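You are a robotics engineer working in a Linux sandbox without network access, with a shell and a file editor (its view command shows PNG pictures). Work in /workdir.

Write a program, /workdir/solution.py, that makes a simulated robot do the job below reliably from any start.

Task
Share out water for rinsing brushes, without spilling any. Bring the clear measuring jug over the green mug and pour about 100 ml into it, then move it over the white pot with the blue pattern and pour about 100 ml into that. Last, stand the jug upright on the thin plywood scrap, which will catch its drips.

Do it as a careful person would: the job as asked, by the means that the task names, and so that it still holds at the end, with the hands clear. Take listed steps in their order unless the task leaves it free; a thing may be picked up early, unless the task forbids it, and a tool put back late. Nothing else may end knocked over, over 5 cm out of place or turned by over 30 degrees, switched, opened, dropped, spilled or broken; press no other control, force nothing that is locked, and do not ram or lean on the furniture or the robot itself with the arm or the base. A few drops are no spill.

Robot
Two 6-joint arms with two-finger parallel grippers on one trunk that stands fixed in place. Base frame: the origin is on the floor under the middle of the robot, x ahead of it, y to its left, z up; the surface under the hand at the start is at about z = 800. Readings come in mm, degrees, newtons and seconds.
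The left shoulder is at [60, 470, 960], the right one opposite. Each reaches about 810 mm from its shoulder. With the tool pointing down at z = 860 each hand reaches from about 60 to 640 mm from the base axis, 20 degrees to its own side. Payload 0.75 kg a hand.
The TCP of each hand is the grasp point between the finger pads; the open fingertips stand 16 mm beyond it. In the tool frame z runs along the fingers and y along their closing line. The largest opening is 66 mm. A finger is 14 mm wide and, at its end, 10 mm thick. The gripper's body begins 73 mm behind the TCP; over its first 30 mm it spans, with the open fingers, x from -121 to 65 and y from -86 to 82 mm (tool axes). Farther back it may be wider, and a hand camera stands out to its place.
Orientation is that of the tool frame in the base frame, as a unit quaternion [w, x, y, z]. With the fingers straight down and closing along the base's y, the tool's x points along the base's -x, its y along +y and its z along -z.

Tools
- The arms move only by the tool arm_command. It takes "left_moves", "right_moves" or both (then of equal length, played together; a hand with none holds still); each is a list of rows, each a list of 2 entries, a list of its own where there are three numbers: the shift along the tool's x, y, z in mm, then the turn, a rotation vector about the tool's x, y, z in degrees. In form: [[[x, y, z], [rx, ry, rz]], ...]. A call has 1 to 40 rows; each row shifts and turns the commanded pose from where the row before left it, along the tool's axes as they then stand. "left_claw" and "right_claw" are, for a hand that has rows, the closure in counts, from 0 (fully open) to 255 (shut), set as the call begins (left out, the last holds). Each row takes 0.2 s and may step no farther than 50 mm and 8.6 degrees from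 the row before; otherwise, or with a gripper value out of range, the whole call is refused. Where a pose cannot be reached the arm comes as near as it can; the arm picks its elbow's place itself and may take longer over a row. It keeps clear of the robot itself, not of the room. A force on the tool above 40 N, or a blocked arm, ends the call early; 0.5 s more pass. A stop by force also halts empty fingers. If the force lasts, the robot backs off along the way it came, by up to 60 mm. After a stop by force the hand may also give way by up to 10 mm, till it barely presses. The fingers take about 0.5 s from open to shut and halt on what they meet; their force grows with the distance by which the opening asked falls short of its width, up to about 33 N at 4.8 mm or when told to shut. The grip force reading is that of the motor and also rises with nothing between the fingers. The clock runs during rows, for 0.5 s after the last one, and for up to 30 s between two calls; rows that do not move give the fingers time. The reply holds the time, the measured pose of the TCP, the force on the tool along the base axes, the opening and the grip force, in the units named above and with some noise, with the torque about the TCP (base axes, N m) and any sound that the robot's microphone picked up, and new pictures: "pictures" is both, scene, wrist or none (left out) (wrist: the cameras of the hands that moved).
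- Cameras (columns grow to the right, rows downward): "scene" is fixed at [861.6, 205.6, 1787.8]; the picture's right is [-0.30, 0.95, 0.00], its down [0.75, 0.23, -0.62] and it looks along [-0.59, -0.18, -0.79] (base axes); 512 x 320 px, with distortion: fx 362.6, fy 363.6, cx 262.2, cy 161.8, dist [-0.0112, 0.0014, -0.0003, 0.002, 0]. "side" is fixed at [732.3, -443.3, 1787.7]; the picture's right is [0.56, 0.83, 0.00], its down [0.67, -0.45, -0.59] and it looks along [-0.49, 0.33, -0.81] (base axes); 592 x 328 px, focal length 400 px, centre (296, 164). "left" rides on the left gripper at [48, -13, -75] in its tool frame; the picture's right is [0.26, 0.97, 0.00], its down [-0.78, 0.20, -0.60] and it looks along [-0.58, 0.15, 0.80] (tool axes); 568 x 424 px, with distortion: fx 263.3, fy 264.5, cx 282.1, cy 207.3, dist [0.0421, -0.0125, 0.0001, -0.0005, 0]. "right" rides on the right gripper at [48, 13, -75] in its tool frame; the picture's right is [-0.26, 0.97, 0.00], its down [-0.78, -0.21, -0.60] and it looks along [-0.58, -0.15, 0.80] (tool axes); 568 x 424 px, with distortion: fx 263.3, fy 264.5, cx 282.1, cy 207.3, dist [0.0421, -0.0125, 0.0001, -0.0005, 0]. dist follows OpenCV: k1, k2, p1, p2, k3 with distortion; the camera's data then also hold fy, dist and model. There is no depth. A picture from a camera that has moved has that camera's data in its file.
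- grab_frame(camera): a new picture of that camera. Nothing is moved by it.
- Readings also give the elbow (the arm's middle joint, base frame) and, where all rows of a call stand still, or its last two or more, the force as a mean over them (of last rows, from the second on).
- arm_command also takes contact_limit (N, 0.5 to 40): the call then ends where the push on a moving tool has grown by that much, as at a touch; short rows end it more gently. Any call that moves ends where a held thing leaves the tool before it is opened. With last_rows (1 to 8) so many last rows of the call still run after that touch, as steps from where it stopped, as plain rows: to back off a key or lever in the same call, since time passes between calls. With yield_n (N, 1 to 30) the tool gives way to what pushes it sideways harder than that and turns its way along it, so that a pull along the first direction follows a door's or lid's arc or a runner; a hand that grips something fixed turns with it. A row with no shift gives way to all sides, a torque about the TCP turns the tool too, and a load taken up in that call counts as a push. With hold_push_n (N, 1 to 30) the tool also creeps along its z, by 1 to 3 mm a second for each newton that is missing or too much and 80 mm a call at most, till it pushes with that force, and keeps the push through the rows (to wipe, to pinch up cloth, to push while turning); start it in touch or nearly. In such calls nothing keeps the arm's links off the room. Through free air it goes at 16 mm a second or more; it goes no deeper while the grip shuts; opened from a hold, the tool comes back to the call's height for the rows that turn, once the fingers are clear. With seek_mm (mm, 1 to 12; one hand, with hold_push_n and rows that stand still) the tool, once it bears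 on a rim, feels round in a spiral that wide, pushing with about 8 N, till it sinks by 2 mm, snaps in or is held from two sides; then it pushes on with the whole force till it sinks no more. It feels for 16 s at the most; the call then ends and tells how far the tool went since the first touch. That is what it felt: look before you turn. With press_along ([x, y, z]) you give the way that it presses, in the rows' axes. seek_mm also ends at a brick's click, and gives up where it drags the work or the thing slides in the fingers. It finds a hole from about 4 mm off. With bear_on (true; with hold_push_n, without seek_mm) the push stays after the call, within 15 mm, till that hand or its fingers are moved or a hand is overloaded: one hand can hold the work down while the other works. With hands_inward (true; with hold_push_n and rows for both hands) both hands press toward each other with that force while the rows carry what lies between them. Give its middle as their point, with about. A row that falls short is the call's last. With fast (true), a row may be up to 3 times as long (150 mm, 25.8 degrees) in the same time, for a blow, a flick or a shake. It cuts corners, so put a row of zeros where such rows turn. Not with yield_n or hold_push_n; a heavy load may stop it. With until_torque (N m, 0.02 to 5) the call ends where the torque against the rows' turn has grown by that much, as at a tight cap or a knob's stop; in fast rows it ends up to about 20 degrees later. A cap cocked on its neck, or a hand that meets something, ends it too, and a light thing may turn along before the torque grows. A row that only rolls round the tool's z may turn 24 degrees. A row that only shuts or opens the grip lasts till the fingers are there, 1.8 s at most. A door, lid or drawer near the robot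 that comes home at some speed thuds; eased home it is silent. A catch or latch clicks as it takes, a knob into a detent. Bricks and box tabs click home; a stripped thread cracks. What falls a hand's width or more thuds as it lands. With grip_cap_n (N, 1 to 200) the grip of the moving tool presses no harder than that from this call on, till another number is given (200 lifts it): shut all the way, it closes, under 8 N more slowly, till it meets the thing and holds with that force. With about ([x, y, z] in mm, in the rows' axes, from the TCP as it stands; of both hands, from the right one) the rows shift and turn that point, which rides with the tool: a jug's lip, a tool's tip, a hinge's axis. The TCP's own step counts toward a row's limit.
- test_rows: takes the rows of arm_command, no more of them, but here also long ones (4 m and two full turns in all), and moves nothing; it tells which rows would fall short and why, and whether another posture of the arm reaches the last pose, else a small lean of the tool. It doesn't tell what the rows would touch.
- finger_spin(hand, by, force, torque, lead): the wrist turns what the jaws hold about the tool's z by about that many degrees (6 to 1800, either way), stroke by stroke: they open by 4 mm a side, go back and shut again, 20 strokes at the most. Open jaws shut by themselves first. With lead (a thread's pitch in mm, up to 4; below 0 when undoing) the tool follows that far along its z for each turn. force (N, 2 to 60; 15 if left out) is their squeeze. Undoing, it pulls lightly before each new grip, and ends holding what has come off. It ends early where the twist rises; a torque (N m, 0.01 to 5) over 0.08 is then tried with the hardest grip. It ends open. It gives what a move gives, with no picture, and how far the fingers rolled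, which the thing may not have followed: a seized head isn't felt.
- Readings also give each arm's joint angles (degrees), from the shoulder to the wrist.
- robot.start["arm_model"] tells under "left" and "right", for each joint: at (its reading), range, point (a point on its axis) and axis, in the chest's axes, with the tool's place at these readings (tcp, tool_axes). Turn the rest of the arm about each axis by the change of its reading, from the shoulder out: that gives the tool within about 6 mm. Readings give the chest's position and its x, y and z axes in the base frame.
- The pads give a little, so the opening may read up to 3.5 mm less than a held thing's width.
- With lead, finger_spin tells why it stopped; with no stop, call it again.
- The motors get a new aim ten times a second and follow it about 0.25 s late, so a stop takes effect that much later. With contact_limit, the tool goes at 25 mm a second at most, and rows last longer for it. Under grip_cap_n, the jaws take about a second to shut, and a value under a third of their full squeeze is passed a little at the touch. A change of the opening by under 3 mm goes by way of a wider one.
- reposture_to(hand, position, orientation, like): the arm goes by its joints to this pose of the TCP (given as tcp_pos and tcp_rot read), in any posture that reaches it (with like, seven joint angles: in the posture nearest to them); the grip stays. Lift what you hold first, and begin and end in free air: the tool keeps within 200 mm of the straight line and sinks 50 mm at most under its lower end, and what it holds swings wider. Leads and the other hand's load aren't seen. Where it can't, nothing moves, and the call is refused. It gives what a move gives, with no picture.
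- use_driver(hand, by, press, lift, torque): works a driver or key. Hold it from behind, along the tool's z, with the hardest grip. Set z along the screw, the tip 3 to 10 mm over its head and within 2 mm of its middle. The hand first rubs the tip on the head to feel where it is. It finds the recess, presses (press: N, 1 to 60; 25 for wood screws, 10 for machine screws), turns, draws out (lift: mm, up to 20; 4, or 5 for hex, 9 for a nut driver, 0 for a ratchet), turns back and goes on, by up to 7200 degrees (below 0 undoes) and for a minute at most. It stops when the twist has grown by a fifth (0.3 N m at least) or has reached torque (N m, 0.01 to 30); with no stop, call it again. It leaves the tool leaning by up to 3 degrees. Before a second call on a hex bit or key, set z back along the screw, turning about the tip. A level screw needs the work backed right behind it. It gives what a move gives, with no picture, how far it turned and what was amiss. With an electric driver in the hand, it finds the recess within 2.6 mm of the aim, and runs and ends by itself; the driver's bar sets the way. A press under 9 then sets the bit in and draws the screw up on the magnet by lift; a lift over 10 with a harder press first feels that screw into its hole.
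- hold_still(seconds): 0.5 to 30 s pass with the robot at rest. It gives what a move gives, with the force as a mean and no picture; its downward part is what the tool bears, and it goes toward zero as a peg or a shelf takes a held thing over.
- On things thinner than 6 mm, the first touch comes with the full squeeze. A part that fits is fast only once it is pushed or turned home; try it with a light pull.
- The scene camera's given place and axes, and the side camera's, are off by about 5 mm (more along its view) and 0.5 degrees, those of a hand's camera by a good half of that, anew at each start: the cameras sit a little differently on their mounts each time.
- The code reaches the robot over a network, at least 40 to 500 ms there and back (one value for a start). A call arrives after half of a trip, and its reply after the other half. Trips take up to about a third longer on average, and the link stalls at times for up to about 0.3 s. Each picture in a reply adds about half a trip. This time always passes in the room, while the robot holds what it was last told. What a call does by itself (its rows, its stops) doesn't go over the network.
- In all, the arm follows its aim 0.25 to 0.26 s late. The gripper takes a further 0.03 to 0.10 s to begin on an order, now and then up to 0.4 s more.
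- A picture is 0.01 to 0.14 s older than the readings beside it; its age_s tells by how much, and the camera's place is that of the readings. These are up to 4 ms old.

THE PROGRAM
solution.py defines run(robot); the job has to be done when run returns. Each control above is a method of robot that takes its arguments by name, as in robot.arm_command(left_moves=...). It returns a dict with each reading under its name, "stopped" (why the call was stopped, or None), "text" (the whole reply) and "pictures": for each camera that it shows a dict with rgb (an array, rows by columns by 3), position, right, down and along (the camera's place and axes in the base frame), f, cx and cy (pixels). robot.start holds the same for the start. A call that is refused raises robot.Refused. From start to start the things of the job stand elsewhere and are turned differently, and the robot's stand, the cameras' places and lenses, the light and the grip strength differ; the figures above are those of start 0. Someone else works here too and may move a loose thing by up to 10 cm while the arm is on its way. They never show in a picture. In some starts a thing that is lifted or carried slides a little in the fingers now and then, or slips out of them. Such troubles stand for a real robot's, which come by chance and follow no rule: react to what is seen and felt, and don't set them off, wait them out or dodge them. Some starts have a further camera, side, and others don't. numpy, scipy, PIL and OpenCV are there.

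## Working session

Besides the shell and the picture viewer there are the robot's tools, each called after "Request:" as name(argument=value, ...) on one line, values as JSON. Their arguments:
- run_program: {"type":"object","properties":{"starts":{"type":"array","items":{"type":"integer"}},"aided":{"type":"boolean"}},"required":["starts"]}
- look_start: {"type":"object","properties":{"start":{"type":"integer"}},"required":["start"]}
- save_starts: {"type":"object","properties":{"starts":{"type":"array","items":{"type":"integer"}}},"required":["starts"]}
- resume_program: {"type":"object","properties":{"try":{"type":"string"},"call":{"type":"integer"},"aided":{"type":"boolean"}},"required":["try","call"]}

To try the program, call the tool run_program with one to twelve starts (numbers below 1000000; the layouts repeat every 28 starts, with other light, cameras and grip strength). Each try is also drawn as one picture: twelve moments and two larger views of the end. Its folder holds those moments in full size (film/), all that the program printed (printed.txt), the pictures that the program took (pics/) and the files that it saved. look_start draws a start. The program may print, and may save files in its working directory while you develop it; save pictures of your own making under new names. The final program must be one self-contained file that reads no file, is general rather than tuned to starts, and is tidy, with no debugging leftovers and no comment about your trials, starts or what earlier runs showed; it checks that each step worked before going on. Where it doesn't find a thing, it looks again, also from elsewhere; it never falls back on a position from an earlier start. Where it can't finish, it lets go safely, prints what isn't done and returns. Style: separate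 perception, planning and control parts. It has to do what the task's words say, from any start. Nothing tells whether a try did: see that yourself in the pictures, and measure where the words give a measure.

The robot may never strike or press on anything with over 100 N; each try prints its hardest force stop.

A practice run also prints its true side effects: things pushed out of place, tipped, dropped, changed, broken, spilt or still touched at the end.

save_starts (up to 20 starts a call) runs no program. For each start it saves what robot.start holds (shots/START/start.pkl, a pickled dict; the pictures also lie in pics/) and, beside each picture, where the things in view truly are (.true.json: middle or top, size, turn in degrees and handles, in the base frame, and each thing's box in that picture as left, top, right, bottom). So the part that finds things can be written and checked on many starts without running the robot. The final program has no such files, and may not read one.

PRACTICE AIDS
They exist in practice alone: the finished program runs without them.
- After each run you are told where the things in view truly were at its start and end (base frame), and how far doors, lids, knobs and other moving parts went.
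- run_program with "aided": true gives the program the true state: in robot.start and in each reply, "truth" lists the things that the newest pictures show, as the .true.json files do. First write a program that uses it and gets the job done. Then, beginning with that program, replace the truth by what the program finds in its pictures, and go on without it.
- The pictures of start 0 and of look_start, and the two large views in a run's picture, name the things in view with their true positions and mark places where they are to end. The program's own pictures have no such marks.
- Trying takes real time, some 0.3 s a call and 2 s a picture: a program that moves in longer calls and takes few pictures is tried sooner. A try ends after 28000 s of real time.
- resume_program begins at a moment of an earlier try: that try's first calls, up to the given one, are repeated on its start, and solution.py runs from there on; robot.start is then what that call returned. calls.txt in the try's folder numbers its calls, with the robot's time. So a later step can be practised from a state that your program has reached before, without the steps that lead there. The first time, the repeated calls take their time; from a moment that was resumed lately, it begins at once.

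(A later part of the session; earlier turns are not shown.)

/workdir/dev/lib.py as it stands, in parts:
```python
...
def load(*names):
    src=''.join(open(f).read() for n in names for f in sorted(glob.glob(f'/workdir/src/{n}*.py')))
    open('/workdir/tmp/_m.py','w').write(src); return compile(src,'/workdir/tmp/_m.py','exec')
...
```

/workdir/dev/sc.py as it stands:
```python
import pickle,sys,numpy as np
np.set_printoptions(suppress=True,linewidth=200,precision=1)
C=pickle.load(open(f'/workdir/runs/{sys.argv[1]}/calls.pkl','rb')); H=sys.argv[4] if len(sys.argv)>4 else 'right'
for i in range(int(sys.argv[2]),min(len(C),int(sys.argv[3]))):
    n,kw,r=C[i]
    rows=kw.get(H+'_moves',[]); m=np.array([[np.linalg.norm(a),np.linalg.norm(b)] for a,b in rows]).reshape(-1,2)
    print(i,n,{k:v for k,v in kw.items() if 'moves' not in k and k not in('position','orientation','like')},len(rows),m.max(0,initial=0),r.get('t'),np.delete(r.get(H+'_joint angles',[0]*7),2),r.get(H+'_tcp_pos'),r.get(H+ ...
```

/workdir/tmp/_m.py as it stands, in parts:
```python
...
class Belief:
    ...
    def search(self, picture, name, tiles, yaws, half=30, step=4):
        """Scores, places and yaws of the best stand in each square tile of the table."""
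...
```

View /workdir/runs/023_start64/film.png

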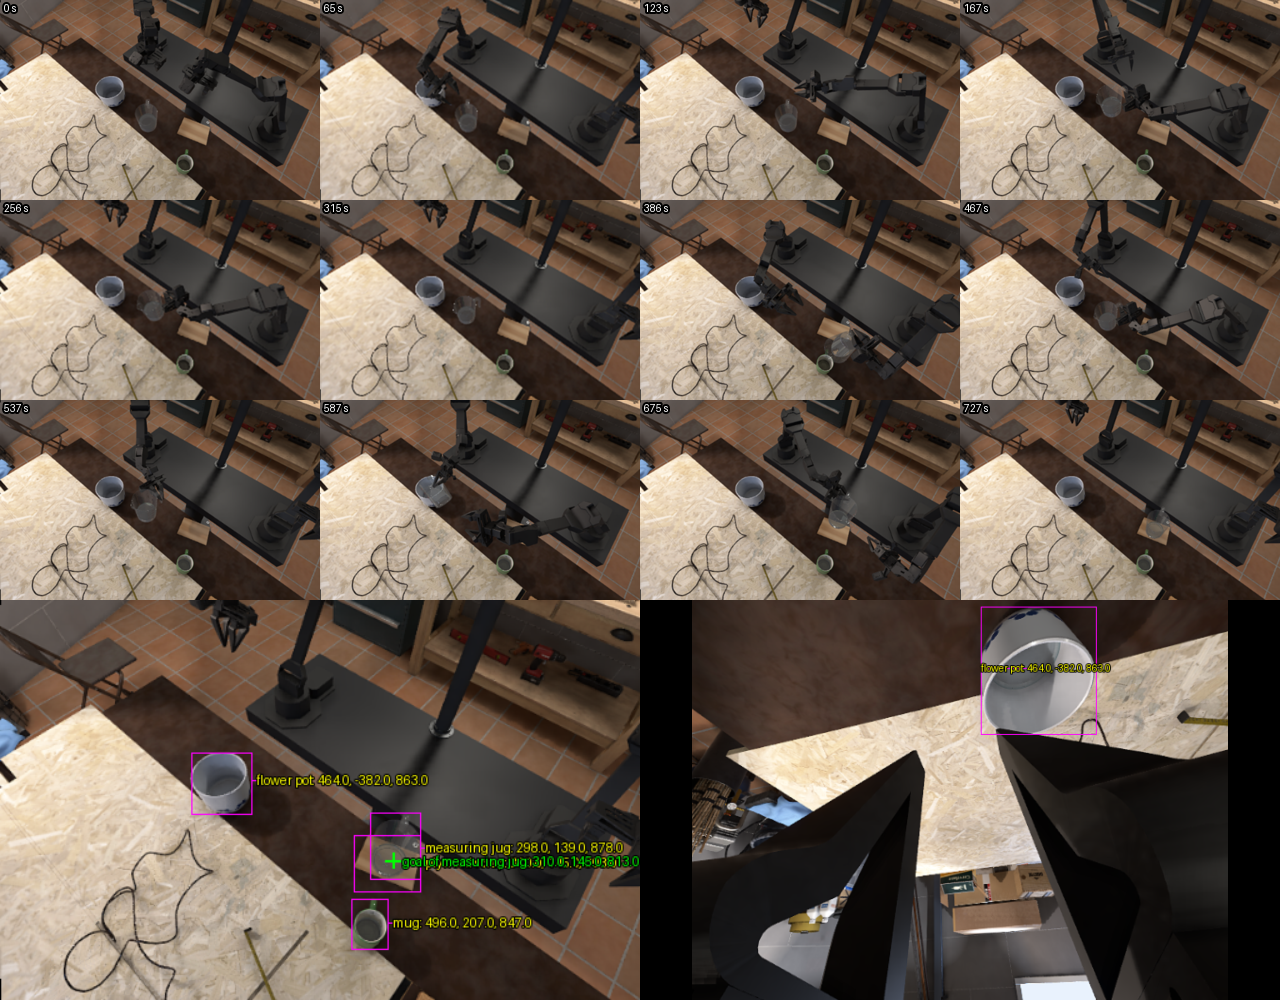

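```bash
cd /workdir/dev; python sc.py 023_start64 41 54 left | cut -c1-260; python sc.py 023_start64 86 98 left | cut -c1-230; python - <<'EOF'
import pickle,re
C=pickle.load(open('/workdir/runs/023_start64/calls.pkl','rb'))
keys=set()
for i,c in enumerate(C):
    new=set(c[2])-keys
    if new: print(i,new); keys|=new
print(C[153][2]['text'][:1500])
for i,c in enumerate(C):
    t=c[2].get('text','')
    if re.search('sound|heard|microph',t): print(i,[l for l in t.split('\n') if re.search('sound|heard|microph',l)])
EOF
ls /workdir/runs/023_start64/film
```

```text
41 grab_frame {'camera': 'scene'} 0 [0. 0.] None [0 0 0 0 0 0] None None None  
42 grab_frame {'camera': 'side'} 0 [0. 0.] None [0 0 0 0 0 0] None None None  
43 arm_command {'pictures': 'wrist'} 1 [0. 0.] 131.7 [ 69.7  40.2  92.2  33.9 -31.5 -25.1] [337.8, -114.7, 897.7] [-0.6, -0.6, 3.5] 30.3  
44 arm_command {} 11 [6.6 0.4] 136.1 [ 68.3  46.   82.   37.5 -27.4 -29.7] [362.9, -139.4, 889.2] [-8.2, 18.2, 5.2] 30.3  
45 arm_command {} 9 [4.5 0.1] 138.5 [ 67.6  49.6  75.8  39.7 -25.  -32.6] [374.9, -154.0, 883.9] [-10.4, 19.7, 5.5] 30.3  
46 arm_command {'left_claw': 255} 5 [0. 0.] 140.3 [ 67.6  49.6  75.7  39.8 -24.8 -33.7] [375.2, -154.2, 883.8] [-7.3, 13.6, 3.9] 9.9  
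47 arm_command {} 6 [3.9 0.5] 142.1 [ 67.6  49.6  75.6  39.8 -24.8 -34.8] [375.8, -154.4, 884.5] [-4.1, 9.9, -0.5] 9.7  
48 arm_command {} 27 [16.3  1.1] 144.8 [ 67.8  48.7  75.1  51.2 -21.6 -49.4] [375.0, -151.2, 882.0] [1.8, -4.1, 0.6] 9.8 stopped in row 11 (left hand): the force on the tool passed its limit at 40 N (the readings are from after the stop); the commanded pose is
49 reposture_to {'hand': 'left'} 0 [0. 0.] 145.6 [ 67.9  48.7  75.1  51.6 -21.7 -50.4] [374.8, -151.1, 881.7] [-0.3, -0.8, -7.6] 9.8  
50 arm_command {} 21 [21.6  3.7] 149.8 [ 67.5  47.4  78.4  42.3 -23.3 -39.4] [372.5, -144.5, 884.1] [-0.7, 4.0, 1.5] 10.0 stopped in row 6 (left hand): the force on the tool passed its limit at 40 N (the readings are from after the stop); the commanded pose is
51 reposture_to {'hand': 'left'} 0 [0. 0.] 150.7 [ 67.5  47.4  78.4  42.3 -23.3 -39.5] [372.5, -144.6, 884.1] [1.3, -2.6, -8.9] 9.9  
52 arm_command {} 30 [15.8  4.3] 160.0 [ 48.3  27.4  86.1 -94.6 -54.4  69.1] [316.4, -61.4, 1021.2] [-13.3, 13.8, -3.9] 11.0  
53 arm_command {} 0 [0. 0.] 166.2 [ 48.3  27.5  85.8 -94.6 -54.5  69.1] [316.6, -62.2, 1022.0] [-8.5, 9.5, -3.2] 11.0  
86 grab_frame {'camera': 'scene'} 0 [0. 0.] None [0 0 0 0 0 0] None None None  
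87 grab_frame {'camera': 'side'} 0 [0. 0.] None [0 0 0 0 0 0] None None None  
88 arm_command {'pictures': 'wrist'} 1 [0. 0.] 239.9 [  42.9   37.5   97.3   96.5   58.3 -132.1] [333.9, -15.3, 890.1] [-0.8, 2.1, 5.2] 30.0  
89 arm_command {} 11 [6.  0.4] 244.0 [  46.5   41.4   92.3   98.8   55.6 -131. ] [326.5, -47.4, 878.8] [-10.9, 13.8, 6.0] 30.0  
90 arm_command {} 9 [4.6 0.1] 246.4 [  48.5   43.1   89.6   99.6   53.9 -130.1] [320.8, -65.2, 874.8] [-10.3, 13.6, 6.3] 30.0  
91 arm_command {'left_claw': 255} 5 [0. 0.] 248.2 [  48.5   43.2   89.2   99.6   53.9 -130.3] [321.7, -66.4, 876.1] [-10.4, 11.4, 6.3] 9.7  
92 arm_command {} 6 [3.2 0.6] 250.1 [  48.6   43.2   89.2   99.9   53.9 -131.3] [321.8, -67.3, 876.7] [-2.9, 3.4, -0.4] 9.7  
93 arm_command {} 24 [12.3  1.5] 255.5 [  48.7   28.4   86.3   86.7   51.7 -111.1] [323.1, -66.4, 1010.4] [-0.3, -0.9, -13.5] 12.6  
94 arm_command {'pictures': 'wrist'} 0 [0. 0.] 256.3 [  48.7   28.4   86.2   86.7   51.7 -111.1] [323.3, -66.4, 1010.9] [0.2, -2.1, -14.3] 12.6  
95 grab_frame {'camera': 'scene'} 0 [0. 0.] None [0 0 0 0 0 0] None None None  
96 grab_frame {'camera': 'side'} 0 [0. 0.] None [0 0 0 0 0 0] None None None  
97 arm_command {} 19 [27.1  3. ] 265.1 [  51.4   32.    77.    90.8   50.5 -118.4] [322.9, -106.0, 1046.1] [2.9, -1.9, 2.5] 12.5  
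0 {'chest position', 'right_tcp_rot', 'left_tcp_pos', 'left_moment', 'text', 'left_grip_width', 'pictures', 'right_grip_width', 'arm_model', 'right_contact_force', 'right_moment', 'left_elbow', 'left_grip_force', 't', 'right_grip_force', 'right_joint angles', 'left_tcp_rot', 'left_joint angles', 'chest axes', 'right_elbow', 'right_tcp_pos', 'left_contact_force', 'stopped', 'truth'}
3 {'left_mean force', 'right_mean force', "left joints allow a turn about the tool's z of"}
4 {"right joints allow a turn about the tool's z of"}
7 {'taken'}
48 {'stops so far', 'stopped in row 11 (left hand)'}
50 {'stopped in row 6 (left hand)'}
t: 397.9
left_tcp_pos: [371.5, 233.2, 1037.4]
left_tcp_rot: [-0.009, -0.343, -0.662, 0.666]
left_contact_force: [-11.2, 0.9, -2.7]
left_mean force: [-11.35, 1.7, -3.03]
left_moment: [0.31, -0.08, 0.2]
left_grip_width: 9.5
left_grip_force: 22.4
left_joint angles: [8.4, 19.0, 0.0, 104.3, 74.4, 101.4, -64.1]
left_elbow: [211.8, 448.3, 1222.7]
right_tcp_pos: [475.2, -1.6, 1136.1]
right_tcp_rot: [-0.36, 0.445, 0.682, 0.456]
right_contact_force: [-4.8, -3.6, -0.8]
right_mean force: [-4.51, -3.47, -0.11]
right_moment: [-0.06, -0.05, 0.06]
right_grip_width: 65.8
right_grip_force: 0.1
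right_joint angles: [33.0, 33.7, 0.0, 51.6, 66.7, 65.7, 85.9]
right_elbow: [239.8, -349.3, 1175.3]
right joints allow a turn about the tool's z of: [90.0, -260.0]
chest position: [-0.1, 0.0, 960.0]
chest axes: [[1.0, 0.0, -0.0001], [0.0, 1.0, 0.0], [0.0001, 0.0, 1.0]]
stops so far: 2, the hardest at 40 N
00_0s.png
01_65s.png
02_123s.png
03_167s.png
04_256s.png
05_315s.png
06_386s.png
07_467s.png
08_537s.png
09_587s.png
10_675s.png
11_727s.png
```

```bash
cd /workdir; ls; ls src dev runs; wc -l src/*; cat dev/build.sh; cat dev/y1.py dev/hook.py
```

```text
__pycache__
crops.py
dev
mont.py
pics
runs
shots
solution.py
src
start0
tmp
tools_list.py
dev:
base.py
build.sh
e1.py
e2.py
e3.py
e4.py
e5.py
e6.py
e7.py
exp.py
f1.py
geo0.py
geo1.pkl
geo1.py
hook.py
id0.pkl
id0.py
id1.py
id2.pkl
id2.py
id3.py
id4.py
id5.py
id6.py
lib.py
lv0.py
lv1.py
lv2.py
lv3.py
mont.py
pr.sh
r1.py
r10.py
r2.py
r3.py
r4.py
r5.py
r6.py
r7.py
r8.py
r9.py
s3.py
s4.py
s6.py
s7.py
s8.py
s9.py
sc.py
showlog.py
t1.py
t2.py
t3.py
t4.py
t5.py
use.sh
vs.py
vz.py
w1.py
x1.py
x2.py
x3.py
y1.py
y2.py
z1.py
z2.py
z3.py
z4.py
z5.py
z6.py
z7.py
z8.py
z9.py

runs:
003_start9
004_start18
005_start18
006_start18
007_start18
008_start14
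008_start21
008_start9
009_start12
009_start21
009_start3
009_start9
010_start12
010_start17
011_start17
012_start12
012_start17
013_start12
013_start17
014_start12
014_start17
014_start40
014_start45
015_start12
015_start17
015_start40
015_start45
016_start13
016_start3
016_start40
017_start14
018_start14
018_start17
018_start19
018_start21
018_start27
018_start6
019_start11
019_start42
019_start47
019_start49
019_start55
019_start62
020_start14
021_start12
021_start13
021_start17
021_start3
021_start4
021_start7
022_start12
022_start17
022_start3
022_start4
022_start7
023_start56
023_start60
023_start61
023_start63
023_start64
023_start65
023_start66
023_start71

src:
a_geometry.py
b_robot.py
c_things.py
d_picture.py
e_belief.py
f_eyes.py
g_planning.py
h_control.py
i_job.py
    83 src/a_geometry.py
    87 src/b_robot.py
   197 src/c_things.py
   112 src/d_picture.py
   281 src/e_belief.py
   158 src/f_eyes.py
   468 src/g_planning.py
   163 src/h_control.py
   530 src/i_job.py
  2079 total
#!/bin/bash
cd /workdir/dev; cat ../src/[a-z]_*.py > ../solution.py; for f in "$@"; do cat $f >> ../solution.py; done; python -m pyflakes ../solution.py 2>/dev/null; python -m py_compile ../solution.py
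_SHOTS=[]; _TRACE=[]
def _state(b): return dict(x=b.x.copy(),cov=b.cov.copy(),anchor=dict(b.anchor),unturned=set(b.unturned),holder=b.holder,joints=dict(b.joints),opening=dict(b.opening))
def _short(v):
    if isinstance(v,Hold): return f"{v.hand[0]}{'H' if v.widths[0]>5 else 'R'}w{v.wrist}#{HOLDS.index(v) if v in HOLDS else 'held'}{'' if v.pours else '-nopour'}"
    if isinstance(v,Leg): return f"Leg({_short(v.hold)},{v.targets},{_short(v.stand)},{v.place if v.place=='plywood' else 'spot'})"
    if isinstance(v,np.ndarray):
        if v.shape==(4,4): return str(_r([*v[:3,3],heading(v)]))
        return str(_r(v)) if v.size<=6 else f'a{v.shape}'
    if isinstance(v,float): return f'{v:.1f}'
    if callable(v): return 'f'
    if isinstance(v,(list,tuple)): return '['+','.join(_short(x) for x in v[:6])+']'
    return str(v)
def _trace(log,obj,names,depth,extra=None):
    for n in names:
        def wrapf(n,f):
            def g(*a,**k):
                i=len(_TRACE); c0=time.process_time(); _TRACE.append(f"{len(log.calls):4d} t={_now(log):5.0f} "+'  '*depth[0]+n+'('+','.join(_short(x) for x in a)+')')
                depth[0]+=1
                try:
                    r=f(*a,**k); _TRACE[i]+=f" -> {_short(r)}" if r is not None else ''; return r
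                except Exception as e:
                    _TRACE[i]+=f' !! {type(e).__name__}: {e}'; raise
                finally:
                    depth[0]-=1; _TRACE[i]+=f' [{time.process_time()-c0:.0f}s]'+(extra(n) if extra else '')
            return g
        setattr(obj,n,wrapf(n,getattr(obj,n)))
def _now(log):
    for c in log.calls[::-1]:
        if 't' in c[2]: return c[2]['t']
def _instrument(log,j):
    b=j.belief; E=j.eyes; obs=E.observe; wv=E.water_volume; pic=E.picture; depth=[0]
    def picture(name,data,tool=None):
        p=pic(name,data,tool); p.call=len(log.calls)-1; return p
    inner={}; oh=E.observe_held
    def note(p,focus,st,s,x=''):
        _SHOTS.append(dict(kind='obs',call=p.call,name=p.name,focus=list(focus),state=st,after=_state(b),seen=s))
        _TRACE.append(f"{p.call:4d}         "+'  '*depth[0]+f"obs {p.name} "+' '.join(f"{k}:{v[0]}/{v[1]}" for k,v in s.items())+' MISSED '*any(f not in s for f in focus)+' '.join(f for f in focus if f not in s)+x)
    def observe(p,focus=(),names=EDGES):
        st=_state(b); seen=obs(p,focus,names); s={k:(round(f.share,2),round(f.expected)) for k,f in seen.items()}
        if names is EDGES: note(p,focus,st,s)
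        elif 'jug' not in names: inner[p.call]=s
        return seen
    def observe_held(ps,focus=()):
        st=_state(b); g0=b.grip(); seen=oh(ps,focus); t=log.truth.get(_NAMES['jug'],{})
        x=f" | {'' if 'jug' in seen else 'NOT SEEN '}lean {float(lean(b.pose('jug'))):.1f}"+(f" true {t.get('tilt')} err {_r(apply(b.pose('jug'),np.array([[-14.3,0,72.5]]))[0]-t['centre'])}" if t else '')+f" slid {_r(to_twist(g0@inverse(b.grip())))}"
        for p in ps:
            f=b.fit(p,'jug')[0]; note(p,focus,st,{**inner[p.call],'jug':(round(f.share,2),round(f.expected))},x if p is ps[-1] else '')
        return seen
    E.observe_held=observe_held
    def water_volume(p):
        V=wv(p); _SHOTS.append(dict(kind='level',call=p.call,name=p.name,state=_state(b),volume=V)); _TRACE.append(f"{p.call:4d}         "+'  '*depth[0]+f"water {V and round(V)}"); return V
    E.picture,E.observe,E.water_volume=picture,observe,water_volume
    def extra(n):
        if n in('pour','gauge'): return f" vol={j.volume and round(j.volume)} poured={ {k:round(v) for k,v in j.poured.items()} }"
        if n in('pick_up','serve','take_aim') and j.hold: return f" slide={_r(to_twist(inverse(j.hold.tool)@inverse(b.grip())))} w={b.opening[j.hold.hand]}"
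        return ''
    _trace(log,j,'survey inspect find sight_jug draw_near pick_up let_go carry arrive gauge tip take_aim upright pour serve set_down lower withdraw post'.split(),depth,extra)
    _trace(log,j.planner,['next_leg'],depth)
def _run(log):
    j=Job(log); _instrument(log,j)
    try:
        try: j.work()
        except Lost as reason: print(f"Stopping, because {reason}.")
        j.withdraw(); j.report()
    finally:
        pickle.dump(_SHOTS,open('shots.pkl','wb')); open('trace.txt','w').write('\n'.join(_TRACE)+'\n')
        print('DBG t',_now(log),'calls',len(log.calls),'cpu',round(time.process_time()))


# ---- development only ----
import pickle, time
_NAMES={'jug':'measuring jug','mug':'mug','pot':'flower pot','plywood':'plywood scrap'}
class _Log:
    def __init__(s,robot): s._r=robot; s.start=robot.start; s.Refused=robot.Refused; s.calls=[('start',{},robot.start)]; s.truth={}; s.take(robot.start)
    def take(s,r):
        for x in r.get('truth') or []: s.truth[x['name']]=x
    def __getattr__(s,name):
        def call(**kw):
            try: r=getattr(s._r,name)(**kw)
            except s.Refused as e:
                s.calls.append((name,kw,{'refused':str(e)})); print('REFUSED',name,str(e)[:200]); raise
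            s.calls.append((name,kw,r)); s.take(r); return r
        return call
    def save(s): pickle.dump(s.calls,open('calls.pkl','wb'))
def _true(log,name):
    x=log.truth[_NAMES[name]]; off={'jug':14,'mug':19}.get(name,0); a=np.radians(x['yaw'])
    return np.array([x['centre'][0]-off*np.cos(a),x['centre'][1]-off*np.sin(a),x['yaw']+(180 if name=='jug' else 0)])
def _r(v,n=0): return np.round(np.asarray(v,float),n).tolist() if n else np.round(np.asarray(v,float)).astype(int).tolist()
def run(robot):
    log=_Log(robot)
    try: _run(log)
    finally: log.save()
```

```bash
cd /workdir/src; cat a_geometry.py b_robot.py c_things.py d_picture.py
```

```text
"""Share out water from the measuring jug, then stand the jug on the plywood.

Parts: geometry, robot model, models of the things, perception, planning,
control, and the job that ties them together. Units: mm, degrees, ml, seconds.
"""
import contextlib
import itertools
import math
from collections import Counter
from dataclasses import dataclass, replace

import cv2
import numpy as np
from scipy.spatial.transform import Rotation


# =============================================================================
# Geometry
# =============================================================================

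def turn(axis, degrees):
    """4x4 turn(s) about axis 0, 1 or 2; `degrees` may be an array."""
    a = np.radians(np.asarray(degrees, float))
    i, j = (axis + 1) % 3, (axis + 2) % 3
    m = np.zeros(a.shape + (4, 4))
    m[..., axis, axis] = m[..., 3, 3] = 1
    m[..., i, i] = m[..., j, j] = np.cos(a)
    m[..., j, i] = np.sin(a)
    m[..., i, j] = -m[..., j, i]
    return m


def shift(x, y, z):
    """4x4 shift(s); the arguments may be arrays."""
    p = np.stack(np.broadcast_arrays(x, y, z), -1).astype(float)
    m = np.zeros(p.shape[:-1] + (4, 4)) + np.eye(4)
    m[..., :3, 3] = p
    return m


def inverse(m):
    out = np.zeros(m.shape)
    out[..., :3, :3] = np.swapaxes(m[..., :3, :3], -1, -2)
    out[..., :3, 3] = -(out[..., :3, :3] @ m[..., :3, 3:])[..., 0]
    out[..., 3, 3] = 1
    return out


def apply(m, points):
    """Carry points (n x 3) by the pose(s) m."""
    return points @ np.swapaxes(m[..., :3, :3], -1, -2) + m[..., None, :3, 3]


def from_twist(twist):
    """Pose(s) from rotation vector (degrees) and shift."""
    twist = np.asarray(twist, float)
    m = shift(twist[..., 3], twist[..., 4], twist[..., 5])
    m[..., :3, :3] = Rotation.from_rotvec(np.radians(twist[..., :3])).as_matrix()
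    return m


def to_twist(m):
    flat = m.reshape(-1, 4, 4)
    spin = np.degrees(Rotation.from_matrix(flat[:, :3, :3]).as_rotvec())
    return np.hstack([spin, flat[:, :3, 3]]).reshape(m.shape[:-2] + (6,))


def wrap(degrees):
    return (degrees + 180) % 360 - 180


def unit(v):
    return v / (np.linalg.norm(v, axis=-1, keepdims=True) + 1e-12)


def heading(m):
    """Compass direction of a pose's x axis."""
    return np.degrees(np.arctan2(m[..., 1, 0], m[..., 0, 0]))


def lean(m):
    """Angle between a pose's z axis and the vertical."""
    return np.degrees(np.arccos(np.clip(m[..., 2, 2], -1, 1)))


# =============================================================================
# Robot model
# =============================================================================

HANDS = ("left", "right")
OTHER = {"left": "right", "right": "left"}
MIRROR = {"left": -1, "right": 1}
SHOULDER = {"left": np.array([60.0, 470, 960]), "right": np.array([60.0, -470, 960])}
UPPER_ARM, UPPER_ARM_BEND = math.hypot(300, 60), math.degrees(math.atan2(60, 300))
FOREARM, HAND_LENGTH = 300.0, 199.8
JOINT_RANGE = np.array([[-175, 175], [-104, 70], [2, 178], [-175, 175], [-105, 126], [-175, 175]])
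FULL_OPENING = 66.2


def arm_frames(hand, q):
    """Frames of the six links for joint angles q (... x 6); the last is the tool."""
    q, s = np.asarray(q, float), MIRROR[hand]
    steps = (shift(*SHOULDER[hand]) @ turn(2, s * q[..., 0]),
             turn(1, q[..., 1]),
             shift(60, 0, 300) @ turn(1, q[..., 2] - 90),
             shift(200, 0, 0) @ turn(0, s * q[..., 3]),
             shift(FOREARM - 200, 0, 0) @ turn(1, q[..., 4]),
             shift(HAND_LENGTH, 0, 0) @ turn(0, s * q[..., 5]) @ turn(1, 90))
    return list(itertools.accumulate(steps, np.matmul))


def tool_pose(hand, q):
    return arm_frames(hand, q)[-1]


def joints_for(hand, pose, wrist):
    """Joint angles for tool pose(s), the wrist bent down (+1) or up (-1); NaN if too far."""
    s = MIRROR[hand]
    w = pose[..., :3, 3] - HAND_LENGTH * pose[..., :3, 2] - SHOULDER[hand]
    swing = np.degrees(np.arctan2(w[..., 1], w[..., 0]))
    d = np.linalg.norm(w, axis=-1)
    with np.errstate(invalid="ignore"):
        bend = np.arccos((d * d - UPPER_ARM ** 2 - FOREARM ** 2) / (2 * UPPER_ARM * FOREARM))
        rise = np.arcsin(w[..., 2] / d) + np.arccos(
            (d * d + UPPER_ARM ** 2 - FOREARM ** 2) / (2 * UPPER_ARM * d))
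    shoulder = 90 - np.degrees(rise) - UPPER_ARM_BEND
    elbow = np.degrees(bend) + UPPER_ARM_BEND
    m = turn(1, 90 - shoulder - elbow) @ turn(2, -swing) @ pose @ turn(1, -90)
    pitch = wrist * np.degrees(np.arccos(np.clip(m[..., 0, 0], -1, 1)))
    twist = np.degrees(np.arctan2(wrist * m[..., 1, 0], -wrist * m[..., 2, 0]))
    roll = np.degrees(np.arctan2(wrist * m[..., 0, 1], wrist * m[..., 0, 2]))
    return np.stack([s * swing, shoulder, elbow, s * twist, pitch, s * roll], -1)


def joint_torques(hand, frames, point):
    """Torque on each joint (N m) from a weight of 1 N at a point."""
    axes = np.array([frame[:3, axis] for frame, axis in zip(frames, (2, 1, 1, 0, 1, 2))])
    levers = point - np.array([frame[:3, 3] for frame in frames])
    s = MIRROR[hand]
    return (np.cross(levers, [0, 0, -0.001]) * axes).sum(1) * [s, 1, 1, s, 1, s]


def joint_margin(q):
    """Degrees left to the nearest joint limit; very low where there is no posture."""
    room = np.minimum(q - JOINT_RANGE[:, 0], JOINT_RANGE[:, 1] - q).min(-1)
    return np.nan_to_num(room, nan=-999.0)


def hand_balls(opening):
    """Balls (x, y, z, radius) that fill the hand, in the tool frame; the first eight are fingers."""
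    half = opening / 2
    fingers = [(0, side * (half + out), z, r) for side in (-1, 1)
               for out, z, r in ((3, 10, 6), (5, -6, 11), (9, -28, 19), (13, -54, 26))]
    rail = [(x, y, -88, 16) for x in (-9, 9) for y in (-68, -45, -15, 15, 45, 68)]
    fittings = [(54, -10, -82, 15), (54, 10, -82, 15), (-50, 0, -130, 22),
                (-92, -10, -118, 31), (-92, 10, -118, 31), (0, 0, -125, 40), (0, 0, -165, 40)]
    return np.array(fingers + rail + fittings, float)


FOREARM_BALLS = np.array([(x, 0, 0, 42) for x in range(0, 301, 50)], float)
UPPER_ARM_BALLS = np.array([(0, 0, z, 48) for z in range(0, 301, 60)], float)


def arm_balls(frames, opening):
    """Balls (... x n x 4) that fill the hand, the forearm and the upper arm, in that order."""
    parts = []
    for link, balls in ((5, hand_balls(opening)), (2, FOREARM_BALLS), (1, UPPER_ARM_BALLS)):
        centres = apply(frames[link], balls[:, :3])
        parts.append(np.concatenate([centres, 0 * centres[..., :1] + balls[:, 3:]], -1))
    return np.concatenate(parts, -2)


# =============================================================================
# Models of the things (origin: middle of the foot; jug spout and mug handle on +x)
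# =============================================================================

TABLE_Z = 800.0
UP = np.array([0.0, 0, 1])
CLEAR, GREEN, PALE, TAN, RED = range(5)     # colour features in which an edge may show

JUG_HEIGHT, JUG_FOOT, JUG_TOP, JUG_SPOUT = 145.0, 49.8, 59.7, 11.6
JUG_FLOOR, JUG_WALL = 4.8, 1.8
HANDLE_X, HANDLE_TOP, HANDLE_END, HANDLE_BEND = -94.6, 132.5, 42.0, 16.6
HANDLE_WIDTH, HANDLE_THICKNESS = 22.0, 12.0
LIP = np.array([JUG_TOP + JUG_SPOUT, 0, JUG_HEIGHT])
THROAT_X, THROAT_Z = 56.5, 126.3        # where the wall gives way to the spout
SCALE = np.array([20.3, 36.4, 52.0, 67.1, 81.4, 95.3, 108.7, 121.9])    # heights of its marks, 125 ml apart
MUG_RADIUS, MUG_HEIGHT = 39.0, 95.0
POT_RADIUS, POT_HEIGHT = 82.3, 125.0
PLYWOOD_SIZE = (171.2, 114.8, 6.0)

# Upright cylinders (x, radius, height) that contain each thing.
SOLIDS = {"jug": [(0, 61, 146), (58, 14, 146), (-72, 13, 139), (-90, 13, 139)],
          "mug": [(0, 40, 95), (50, 12, 91), (66, 12, 82)],
          "pot": [(0, 84, 125)],
          "plywood": []}
MIDDLES = {"jug": np.array([-15.0, 0, 80]), "mug": np.array([0.0, 0, 70]),
           "pot": np.array([0.0, 0, 90]), "plywood": np.zeros(3)}


def circle(radius, z, angles):
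    c, s = np.cos(angles), np.sin(angles)
    return np.stack([radius * c, radius * s, z + 0 * c], -1)


def around(n):
    return (np.arange(n) + 0.5) * 2 * np.pi / n - np.pi


def jug_radius(z):
    return JUG_FOOT + (JUG_TOP - JUG_FOOT) * z / JUG_HEIGHT


def jug_rim(angles, spout=JUG_SPOUT):
    return circle(JUG_TOP + spout * np.exp(-(angles / 0.31) ** 2), JUG_HEIGHT, angles)


def edge(points, along, inward, feature):
    """Rows of: point, direction of the edge, direction to its bright side, feature."""
    return np.column_stack([points, along, inward, np.full(len(points), feature)])


def ring_edge(points, feature):
    along = unit(np.roll(points, -1, 0) - np.roll(points, 1, 0))
    return edge(points, along, along[:, [1, 0, 2]] * [-1, 1, 0], feature)


def body_edge(eye, foot_radius, top_radius, height, corner, feature, n):
    """Silhouette of a tapered, round body with a rounded foot, seen from `eye`."""
    taper = (top_radius - foot_radius) / height
    rows = []
    reach = (foot_radius + taper * eye[2]) / (math.hypot(eye[0], eye[1]) + 1e-9)
    z = np.linspace(corner, height, n + 2)[1:-1]
    for side in (-1, 1) if abs(reach) < 0.97 else ():
        a = np.full(n, math.atan2(eye[1], eye[0]) + side * math.acos(reach))
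        out = circle(1, 0, a)
        rows.append(edge(circle(foot_radius + taper * z, z, a), out * taper + [0, 0, 1], -out, feature))
    a = around(4 * n)
    out = circle(1, 0, a)
    core = circle(foot_radius + taper * corner - corner, corner, a)
    across, up = ((eye - core) * out).sum(1), eye[2] - corner
    slope = np.arctan2(up, across) - np.sign(eye[2]) * np.arccos(np.minimum(corner / np.hypot(across, up), 1))
    normal = out * np.cos(slope)[:, None] + np.sin(slope)[:, None] * [0, 0, 1]
    foot = edge(core + corner * normal, circle(1, 0, a + np.pi / 2), -normal, feature)
    return np.vstack(rows + [foot[(slope < -taper) & (slope > -np.pi / 2)]])


def handle_edge(eye, x, z, half_width, half_thickness, feature):
    """Silhouette of an oval bar that runs through the points (x, 0, z)."""
    spine = np.stack([x, 0 * x, z], -1)
    along = unit(np.gradient(spine, axis=0))
    flat = along[:, ::-1] * [-1, 0, 1]
    normal = unit(np.cross(along, eye - spine))
    a, b = half_width * normal[:, 1:2], half_thickness * (normal * flat).sum(1, keepdims=True)
    offset = (half_width * a * [0, 1, 0] + half_thickness * b * flat) / (np.hypot(a, b) + 1e-9)
    side_on = np.abs((along * unit(eye - spine)).sum(1)) < 0.97
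    return np.vstack([edge(spine + s * offset, along, -s * normal, feature)[side_on] for s in (-1, 1)])


def clear_of_body(eye, edges, radius, height):
    """The edges whose line of sight misses an upright cylinder on the origin."""
    points = edges[:, :3]
    ray = points[:, None] + np.linspace(-160, 160, 41)[:, None] * unit(eye - points)[:, None]
    inside = (np.hypot(ray[..., 0], ray[..., 1]) < radius) & (np.abs(ray[..., 2] - height / 2) < height / 2)
    return edges[~inside.any(1)]


def scale_edges(eye):
    """Borders of the red strokes and numbers on the jug's wall, where they are legible."""
    rows = []
    for angles, heights, half, across in (((71, 75), SCALE, 0.6, False), ((82,), SCALE[1::2], 0.6, False),
                                          ((91, 95, 99), SCALE[1:6:2], 2.9, False),
                                          ((91, 96, 101), SCALE[7:], 2.2, False), ((95,), SCALE[1:6:2], 6.0, True)):
        a, z = (grid.ravel() for grid in np.meshgrid(np.radians(angles), heights))
        points, round_about = circle(jug_radius(z), z, a), circle(1, 0, a + np.pi / 2)
        along, out = (0 * points + UP, round_about) if across else (round_about, 0 * points + UP)
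        distance, ray = np.linalg.norm(eye - points, axis=1), unit(eye - points)
        facing = (circle(1, 0, a) * ray).sum(1)
        blurred = np.hypot(half, distance / 250 / np.linalg.norm(np.cross(ray, out), axis=1))[:, None]
        legible = (distance < 560 * np.abs(facing) ** 0.7) & ((facing > 0) | (z > 60))
        rows += [edge(points + side * blurred * out, along, -side * out, RED)[legible] for side in (-1, 1)]
    return np.vstack(rows)


def jug_edges(eye, plain):
    """Edges to be seen from `eye`; `plain` leaves out what depends on the thing's turn."""
    a = around(60)
    rim = ring_edge(jug_rim(a, 0 if plain else JUG_SPOUT), CLEAR)
    rim[:, 6:9] -= UP
    far = (circle(1, (JUG_FOOT - JUG_TOP) / JUG_HEIGHT, a) * (eye - rim[:, :3])).sum(1) < 0
    rim = rim[far == (eye[2] > JUG_HEIGHT)]
    body = body_edge(eye, JUG_FOOT, JUG_TOP, JUG_HEIGHT, 3.7, CLEAR, 14)
    if plain:
        return np.vstack([rim, body])
    under_spout = (np.abs(body[:, 1]) < 0.75 * body[:, 0]) & (body[:, 2] > 80)
    bend = np.linspace(0, np.pi / 2, 5)[1:-1]
    x0, z0 = HANDLE_X + HANDLE_BEND, HANDLE_TOP - HANDLE_BEND
    x = np.r_[np.linspace(-63, x0, 5), x0 - HANDLE_BEND * np.sin(bend), np.full(11, HANDLE_X)]
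    z = np.r_[np.full(5, HANDLE_TOP), z0 + HANDLE_BEND * np.cos(bend), np.linspace(z0, HANDLE_END + 6, 11)]
    handle = handle_edge(eye, x, z, HANDLE_WIDTH / 2, HANDLE_THICKNESS / 2, CLEAR)
    return np.vstack([rim, body[~under_spout], handle, scale_edges(eye)])


def mug_edges(eye, plain):
    rows = [ring_edge(circle(MUG_RADIUS, MUG_HEIGHT - 0.4, around(40)), PALE),
            body_edge(eye, MUG_RADIUS, MUG_RADIUS, MUG_HEIGHT, 7.7, GREEN, 9)]
    if not plain:
        a = np.linspace(-1.25, 1.25, 11)
        handle = handle_edge(eye, 40.1 + 31 * np.cos(a), 55 + 31 * np.sin(a), 7.2, 4.6, GREEN)
        rows.append(clear_of_body(eye, handle, MUG_RADIUS + 2, MUG_HEIGHT))
    return np.vstack(rows)


def pot_edges(eye, plain):
    return np.vstack([ring_edge(circle(POT_RADIUS, POT_HEIGHT - 2, around(60)), CLEAR),
                      body_edge(eye, 73.6, POT_RADIUS, POT_HEIGHT - 5, 27, CLEAR, 9)])


def plywood_edges(eye, plain):
    length, width, thickness = PLYWOOD_SIZE
    rows = []
    for quarter, (reach, half) in enumerate([(length / 2, width / 2), (width / 2, length / 2)] * 2):
        frame = turn(2, 90 * quarter)
        y = np.linspace(6 - half, half - 6, round(half / 4))
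        z = thickness if eye @ frame[:3, 0] < reach else 0.7 * thickness
        points = apply(frame, np.stack([reach + 0 * y, y, z + 0 * y], -1))
        rows.append(edge(points, 0 * points + frame[:3, 1], 0 * points - frame[:3, 0], TAN))
    return np.vstack(rows)


EDGES = {"mug": mug_edges, "plywood": plywood_edges, "pot": pot_edges, "jug": jug_edges}


# --- the water in the jug ----------------------------------------------------------

def water_edges(level, up):
    """Outline of the surface; `level` is its height on the jug's axis."""
    a, inset = around(72), JUG_WALL + 1.2
    slant = np.cos(a) * up[0] / up[2] + np.sin(a) * up[1] / up[2]
    z = level - (jug_radius(level) - inset) * slant
    return ring_edge(circle(jug_radius(z) - inset, z, a), CLEAR)


LEVELS = np.arange(JUG_FLOOR, JUG_HEIGHT, 1.0)
LEVEL_VOLUMES = np.r_[0, np.cumsum(np.pi * (jug_radius(LEVELS[1:] - 0.5) - JUG_WALL) ** 2)] / 1000


def volume_at_level(level):
    return float(np.interp(level, LEVELS, LEVEL_VOLUMES))


def level_of_volume(volume):
    return float(np.interp(volume, LEVEL_VOLUMES, LEVELS))


def capacity(tilt):
    """Water that stays in the jug when it is tipped toward its spout."""
    z = LEVELS + 0.5
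    radius = jug_radius(z) - JUG_WALL
    shore = np.clip((THROAT_X - (THROAT_Z - z) / math.tan(math.radians(tilt))) / radius, -1, 1)
    return float((radius ** 2 * (np.arccos(shore) - shore * np.sqrt(1 - shore ** 2))).sum() / 1000)


def tilt_for_volume(volume):
    """Tilt at which just this much water stays in the jug."""
    tilts = np.arange(85.0, 20, -1)
    return float(np.interp(volume, [capacity(tilt) for tilt in tilts], tilts))


# =============================================================================
# Perception
# =============================================================================

FEATURE_MIX = np.array([[-0.55, 0, 1], [-0.5, 1, -0.5], [0, 0, 1], [1, 0, 0], [0.5, -1, 0.5]], np.float32)
FEATURE_STEP = np.array([4.0, 6.0, 16.0, 24.0, 2.8])     # a plain edge in each feature
FINGER_OUTLINE = np.array([[x, y, z] for z, half, inner, outer in ((18, 8, -1, 5), (-55, 33, 4, 40))
                           for x in (-half, half) for y in (inner, outer)], float)


class Picture:
    """One camera picture with its lens model and colour features."""

    def __init__(self, name, data):
        self.name = name
        self.rgb = data["rgb"]
        u, _, v = np.linalg.svd(np.array([data["right"], data["down"], data["along"]]).T)
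        self.stated_pose = shift(*data["position"])
        self.stated_pose[:3, :3] = u @ v
        self.focal = np.array([data["f"], data.get("fy", data["f"])], float)
        self.centre = np.array([data["cx"], data["cy"]], float)
        self.distortion = np.array(data.get("dist", np.zeros(5)), float)
        smooth = cv2.GaussianBlur(self.rgb.astype(np.float32), (0, 0), 0.7)
        self.features = np.ascontiguousarray(smooth @ FEATURE_MIX.T / FEATURE_STEP, np.float32)
        self.blue = smooth[..., 2]
        self.open = np.zeros(self.rgb.shape[:2], np.uint8)
        self.open[3:-3, 3:-3] = 1
        soft = cv2.GaussianBlur(self.features, (0, 0), 1.0)
        slope = np.stack([cv2.Sobel(soft, cv2.CV_32F, *d) / 3 for d in ((1, 0), (0, 1))], -1)
        self.slope = slope / (np.linalg.norm(slope, axis=-1, keepdims=True) + 0.5)

    def project(self, points):
        """Pixels of points given in the camera's frame; NaN behind or far beside it."""
        depth = np.where(points[..., 2] > 5, points[..., 2], np.nan)
        x, y = points[..., 0] / depth, points[..., 1] / depth
        r = np.minimum(x * x + y * y, 2.5)
        k1, k2, p1, p2, k3 = self.distortion
        bent = np.stack([x * k + 2 * p1 * x * y + p2 * (r + 2 * x * x),
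                         y * k + p1 * (r + 2 * y * y) + 2 * p2 * x * y], -1)
        return bent * self.focal + self.centre

    def hide(self, points):
        """Mask out the convex body with these corners (camera frame)."""
        pixels = self.project(points)
        pixels = np.clip(pixels[np.isfinite(pixels).all(1)], -4000, 4000)
        if len(pixels) > 2:
            cv2.fillConvexPoly(self.open, cv2.convexHull(pixels.astype(np.int32)), 0)

    def shows(self, pixels):
        height, width = self.open.shape
        p = np.nan_to_num(pixels, nan=-1.0)
        return self.open[np.clip(p[..., 1], 0, height - 1).astype(int),
                         np.clip(p[..., 0], 0, width - 1).astype(int)] > 0

    def sample(self, image, pixels):
        p = np.nan_to_num(pixels, nan=-9.0).astype(np.float32)
        return cv2.remap(image, p[..., 0], p[..., 1], cv2.INTER_LINEAR, borderMode=cv2.BORDER_REPLICATE)

    def trace(self, edges, pose):
        """Pixels and inward normals of model edges whose owner has `pose` in the camera's frame."""
        points = edges[:, :3]
        pixels = self.project(apply(pose, points))
        along = unit(self.project(apply(pose, points + 0.2 * edges[:, 3:6])) - pixels)
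        inward = self.project(apply(pose, points + 0.2 * edges[:, 6:9])) - pixels
        normal = np.stack([-along[:, 1], along[:, 0]], -1)
        return pixels, normal * np.sign((normal * inward).sum(1, keepdims=True))

    def agreement(self, view, moves):
        """How well (0..1) each edge point matches the picture after each move (n x 2, pixels)."""
        height, width = self.open.shape
        x, y = (np.rint(view.pixels[:, k:k + 1] + moves[:, k]).astype(np.int32) for k in (0, 1))
        index = np.clip(y, 0, height - 1) * width + np.clip(x, 0, width - 1)
        slope = self.slope.reshape(-1, 2)[index * len(FEATURE_MIX) + view.edges[:, 9:].astype(np.int32)]
        match = slope[..., 0] * view.normal[:, :1] + slope[..., 1] * view.normal[:, 1:]
        return np.maximum(match, 0) ** 3 * self.open.ravel()[index]

    def darkness(self, pixels):
        """0..1: how dark it is at each pixel. The clear jug shows only against the dark."""
        height, width = self.open.shape
        p = np.clip(np.nan_to_num(pixels), 0, [width - 1, height - 1]).round().astype(int)
        return np.clip((150 - self.blue[p[:, 1], p[:, 0]]) / 75, 0.1, 1)

    def steps(self, pixels, normal, feature, reach):
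        """Offsets along each normal, and how much the feature rises there."""
        offsets = np.arange(-reach - 1, reach + 1.01, 0.5)
        line = pixels[:, None] + offsets[:, None] * normal[:, None]
        beside = 1.5 * normal[:, None, ::-1] * [1, -1]
        level = sum(self.sample(self.features, line + k * beside) for k in (-1, 0, 1)) / 3
        level = level[np.arange(len(pixels)), :, feature.astype(int)]
        return offsets[2:-2], level[:, 4:] - level[:, :-4]

    def nearest_edges(self, pixels, normal, feature, spread):
        """For each model point the offset to the likeliest edge, and that edge's weight."""
        offsets, rise = self.steps(pixels, normal, feature, max(3, round(3 * spread)))
        peak = np.zeros(rise.shape, bool)
        peak[:, 1:-1] = (rise[:, 1:-1] > rise[:, :-2]) & (rise[:, 1:-1] >= rise[:, 2:])
        score = peak * np.tanh(np.maximum(rise - 0.25, 0)) * np.exp(-0.5 * (offsets / spread / 1.5) ** 2)
        rows, best = np.arange(len(pixels)), np.clip(score.argmax(1), 1, len(offsets) - 2)
        a, b, c = (rise[rows, best + k] for k in (-1, 0, 1))
        fine = np.clip(0.5 * (a - c) / (a - 2 * b + c - 1e-9), -1, 1)
        return offsets[best] + 0.5 * fine, score[rows, best]

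    def edge_motion(self, edges, pose, normal):
        """How far each edge point moves along its normal per unit twist of its owner."""
        points = edges[:, :3]
        seen = apply(pose, points)
        pull = normal * self.focal / seen[:, 2:]
        pull = np.column_stack([pull, -(pull * seen[:, :2]).sum(1) / seen[:, 2]]) @ pose[:3, :3]
        return np.hstack([np.radians(np.cross(points, pull)), pull])
```

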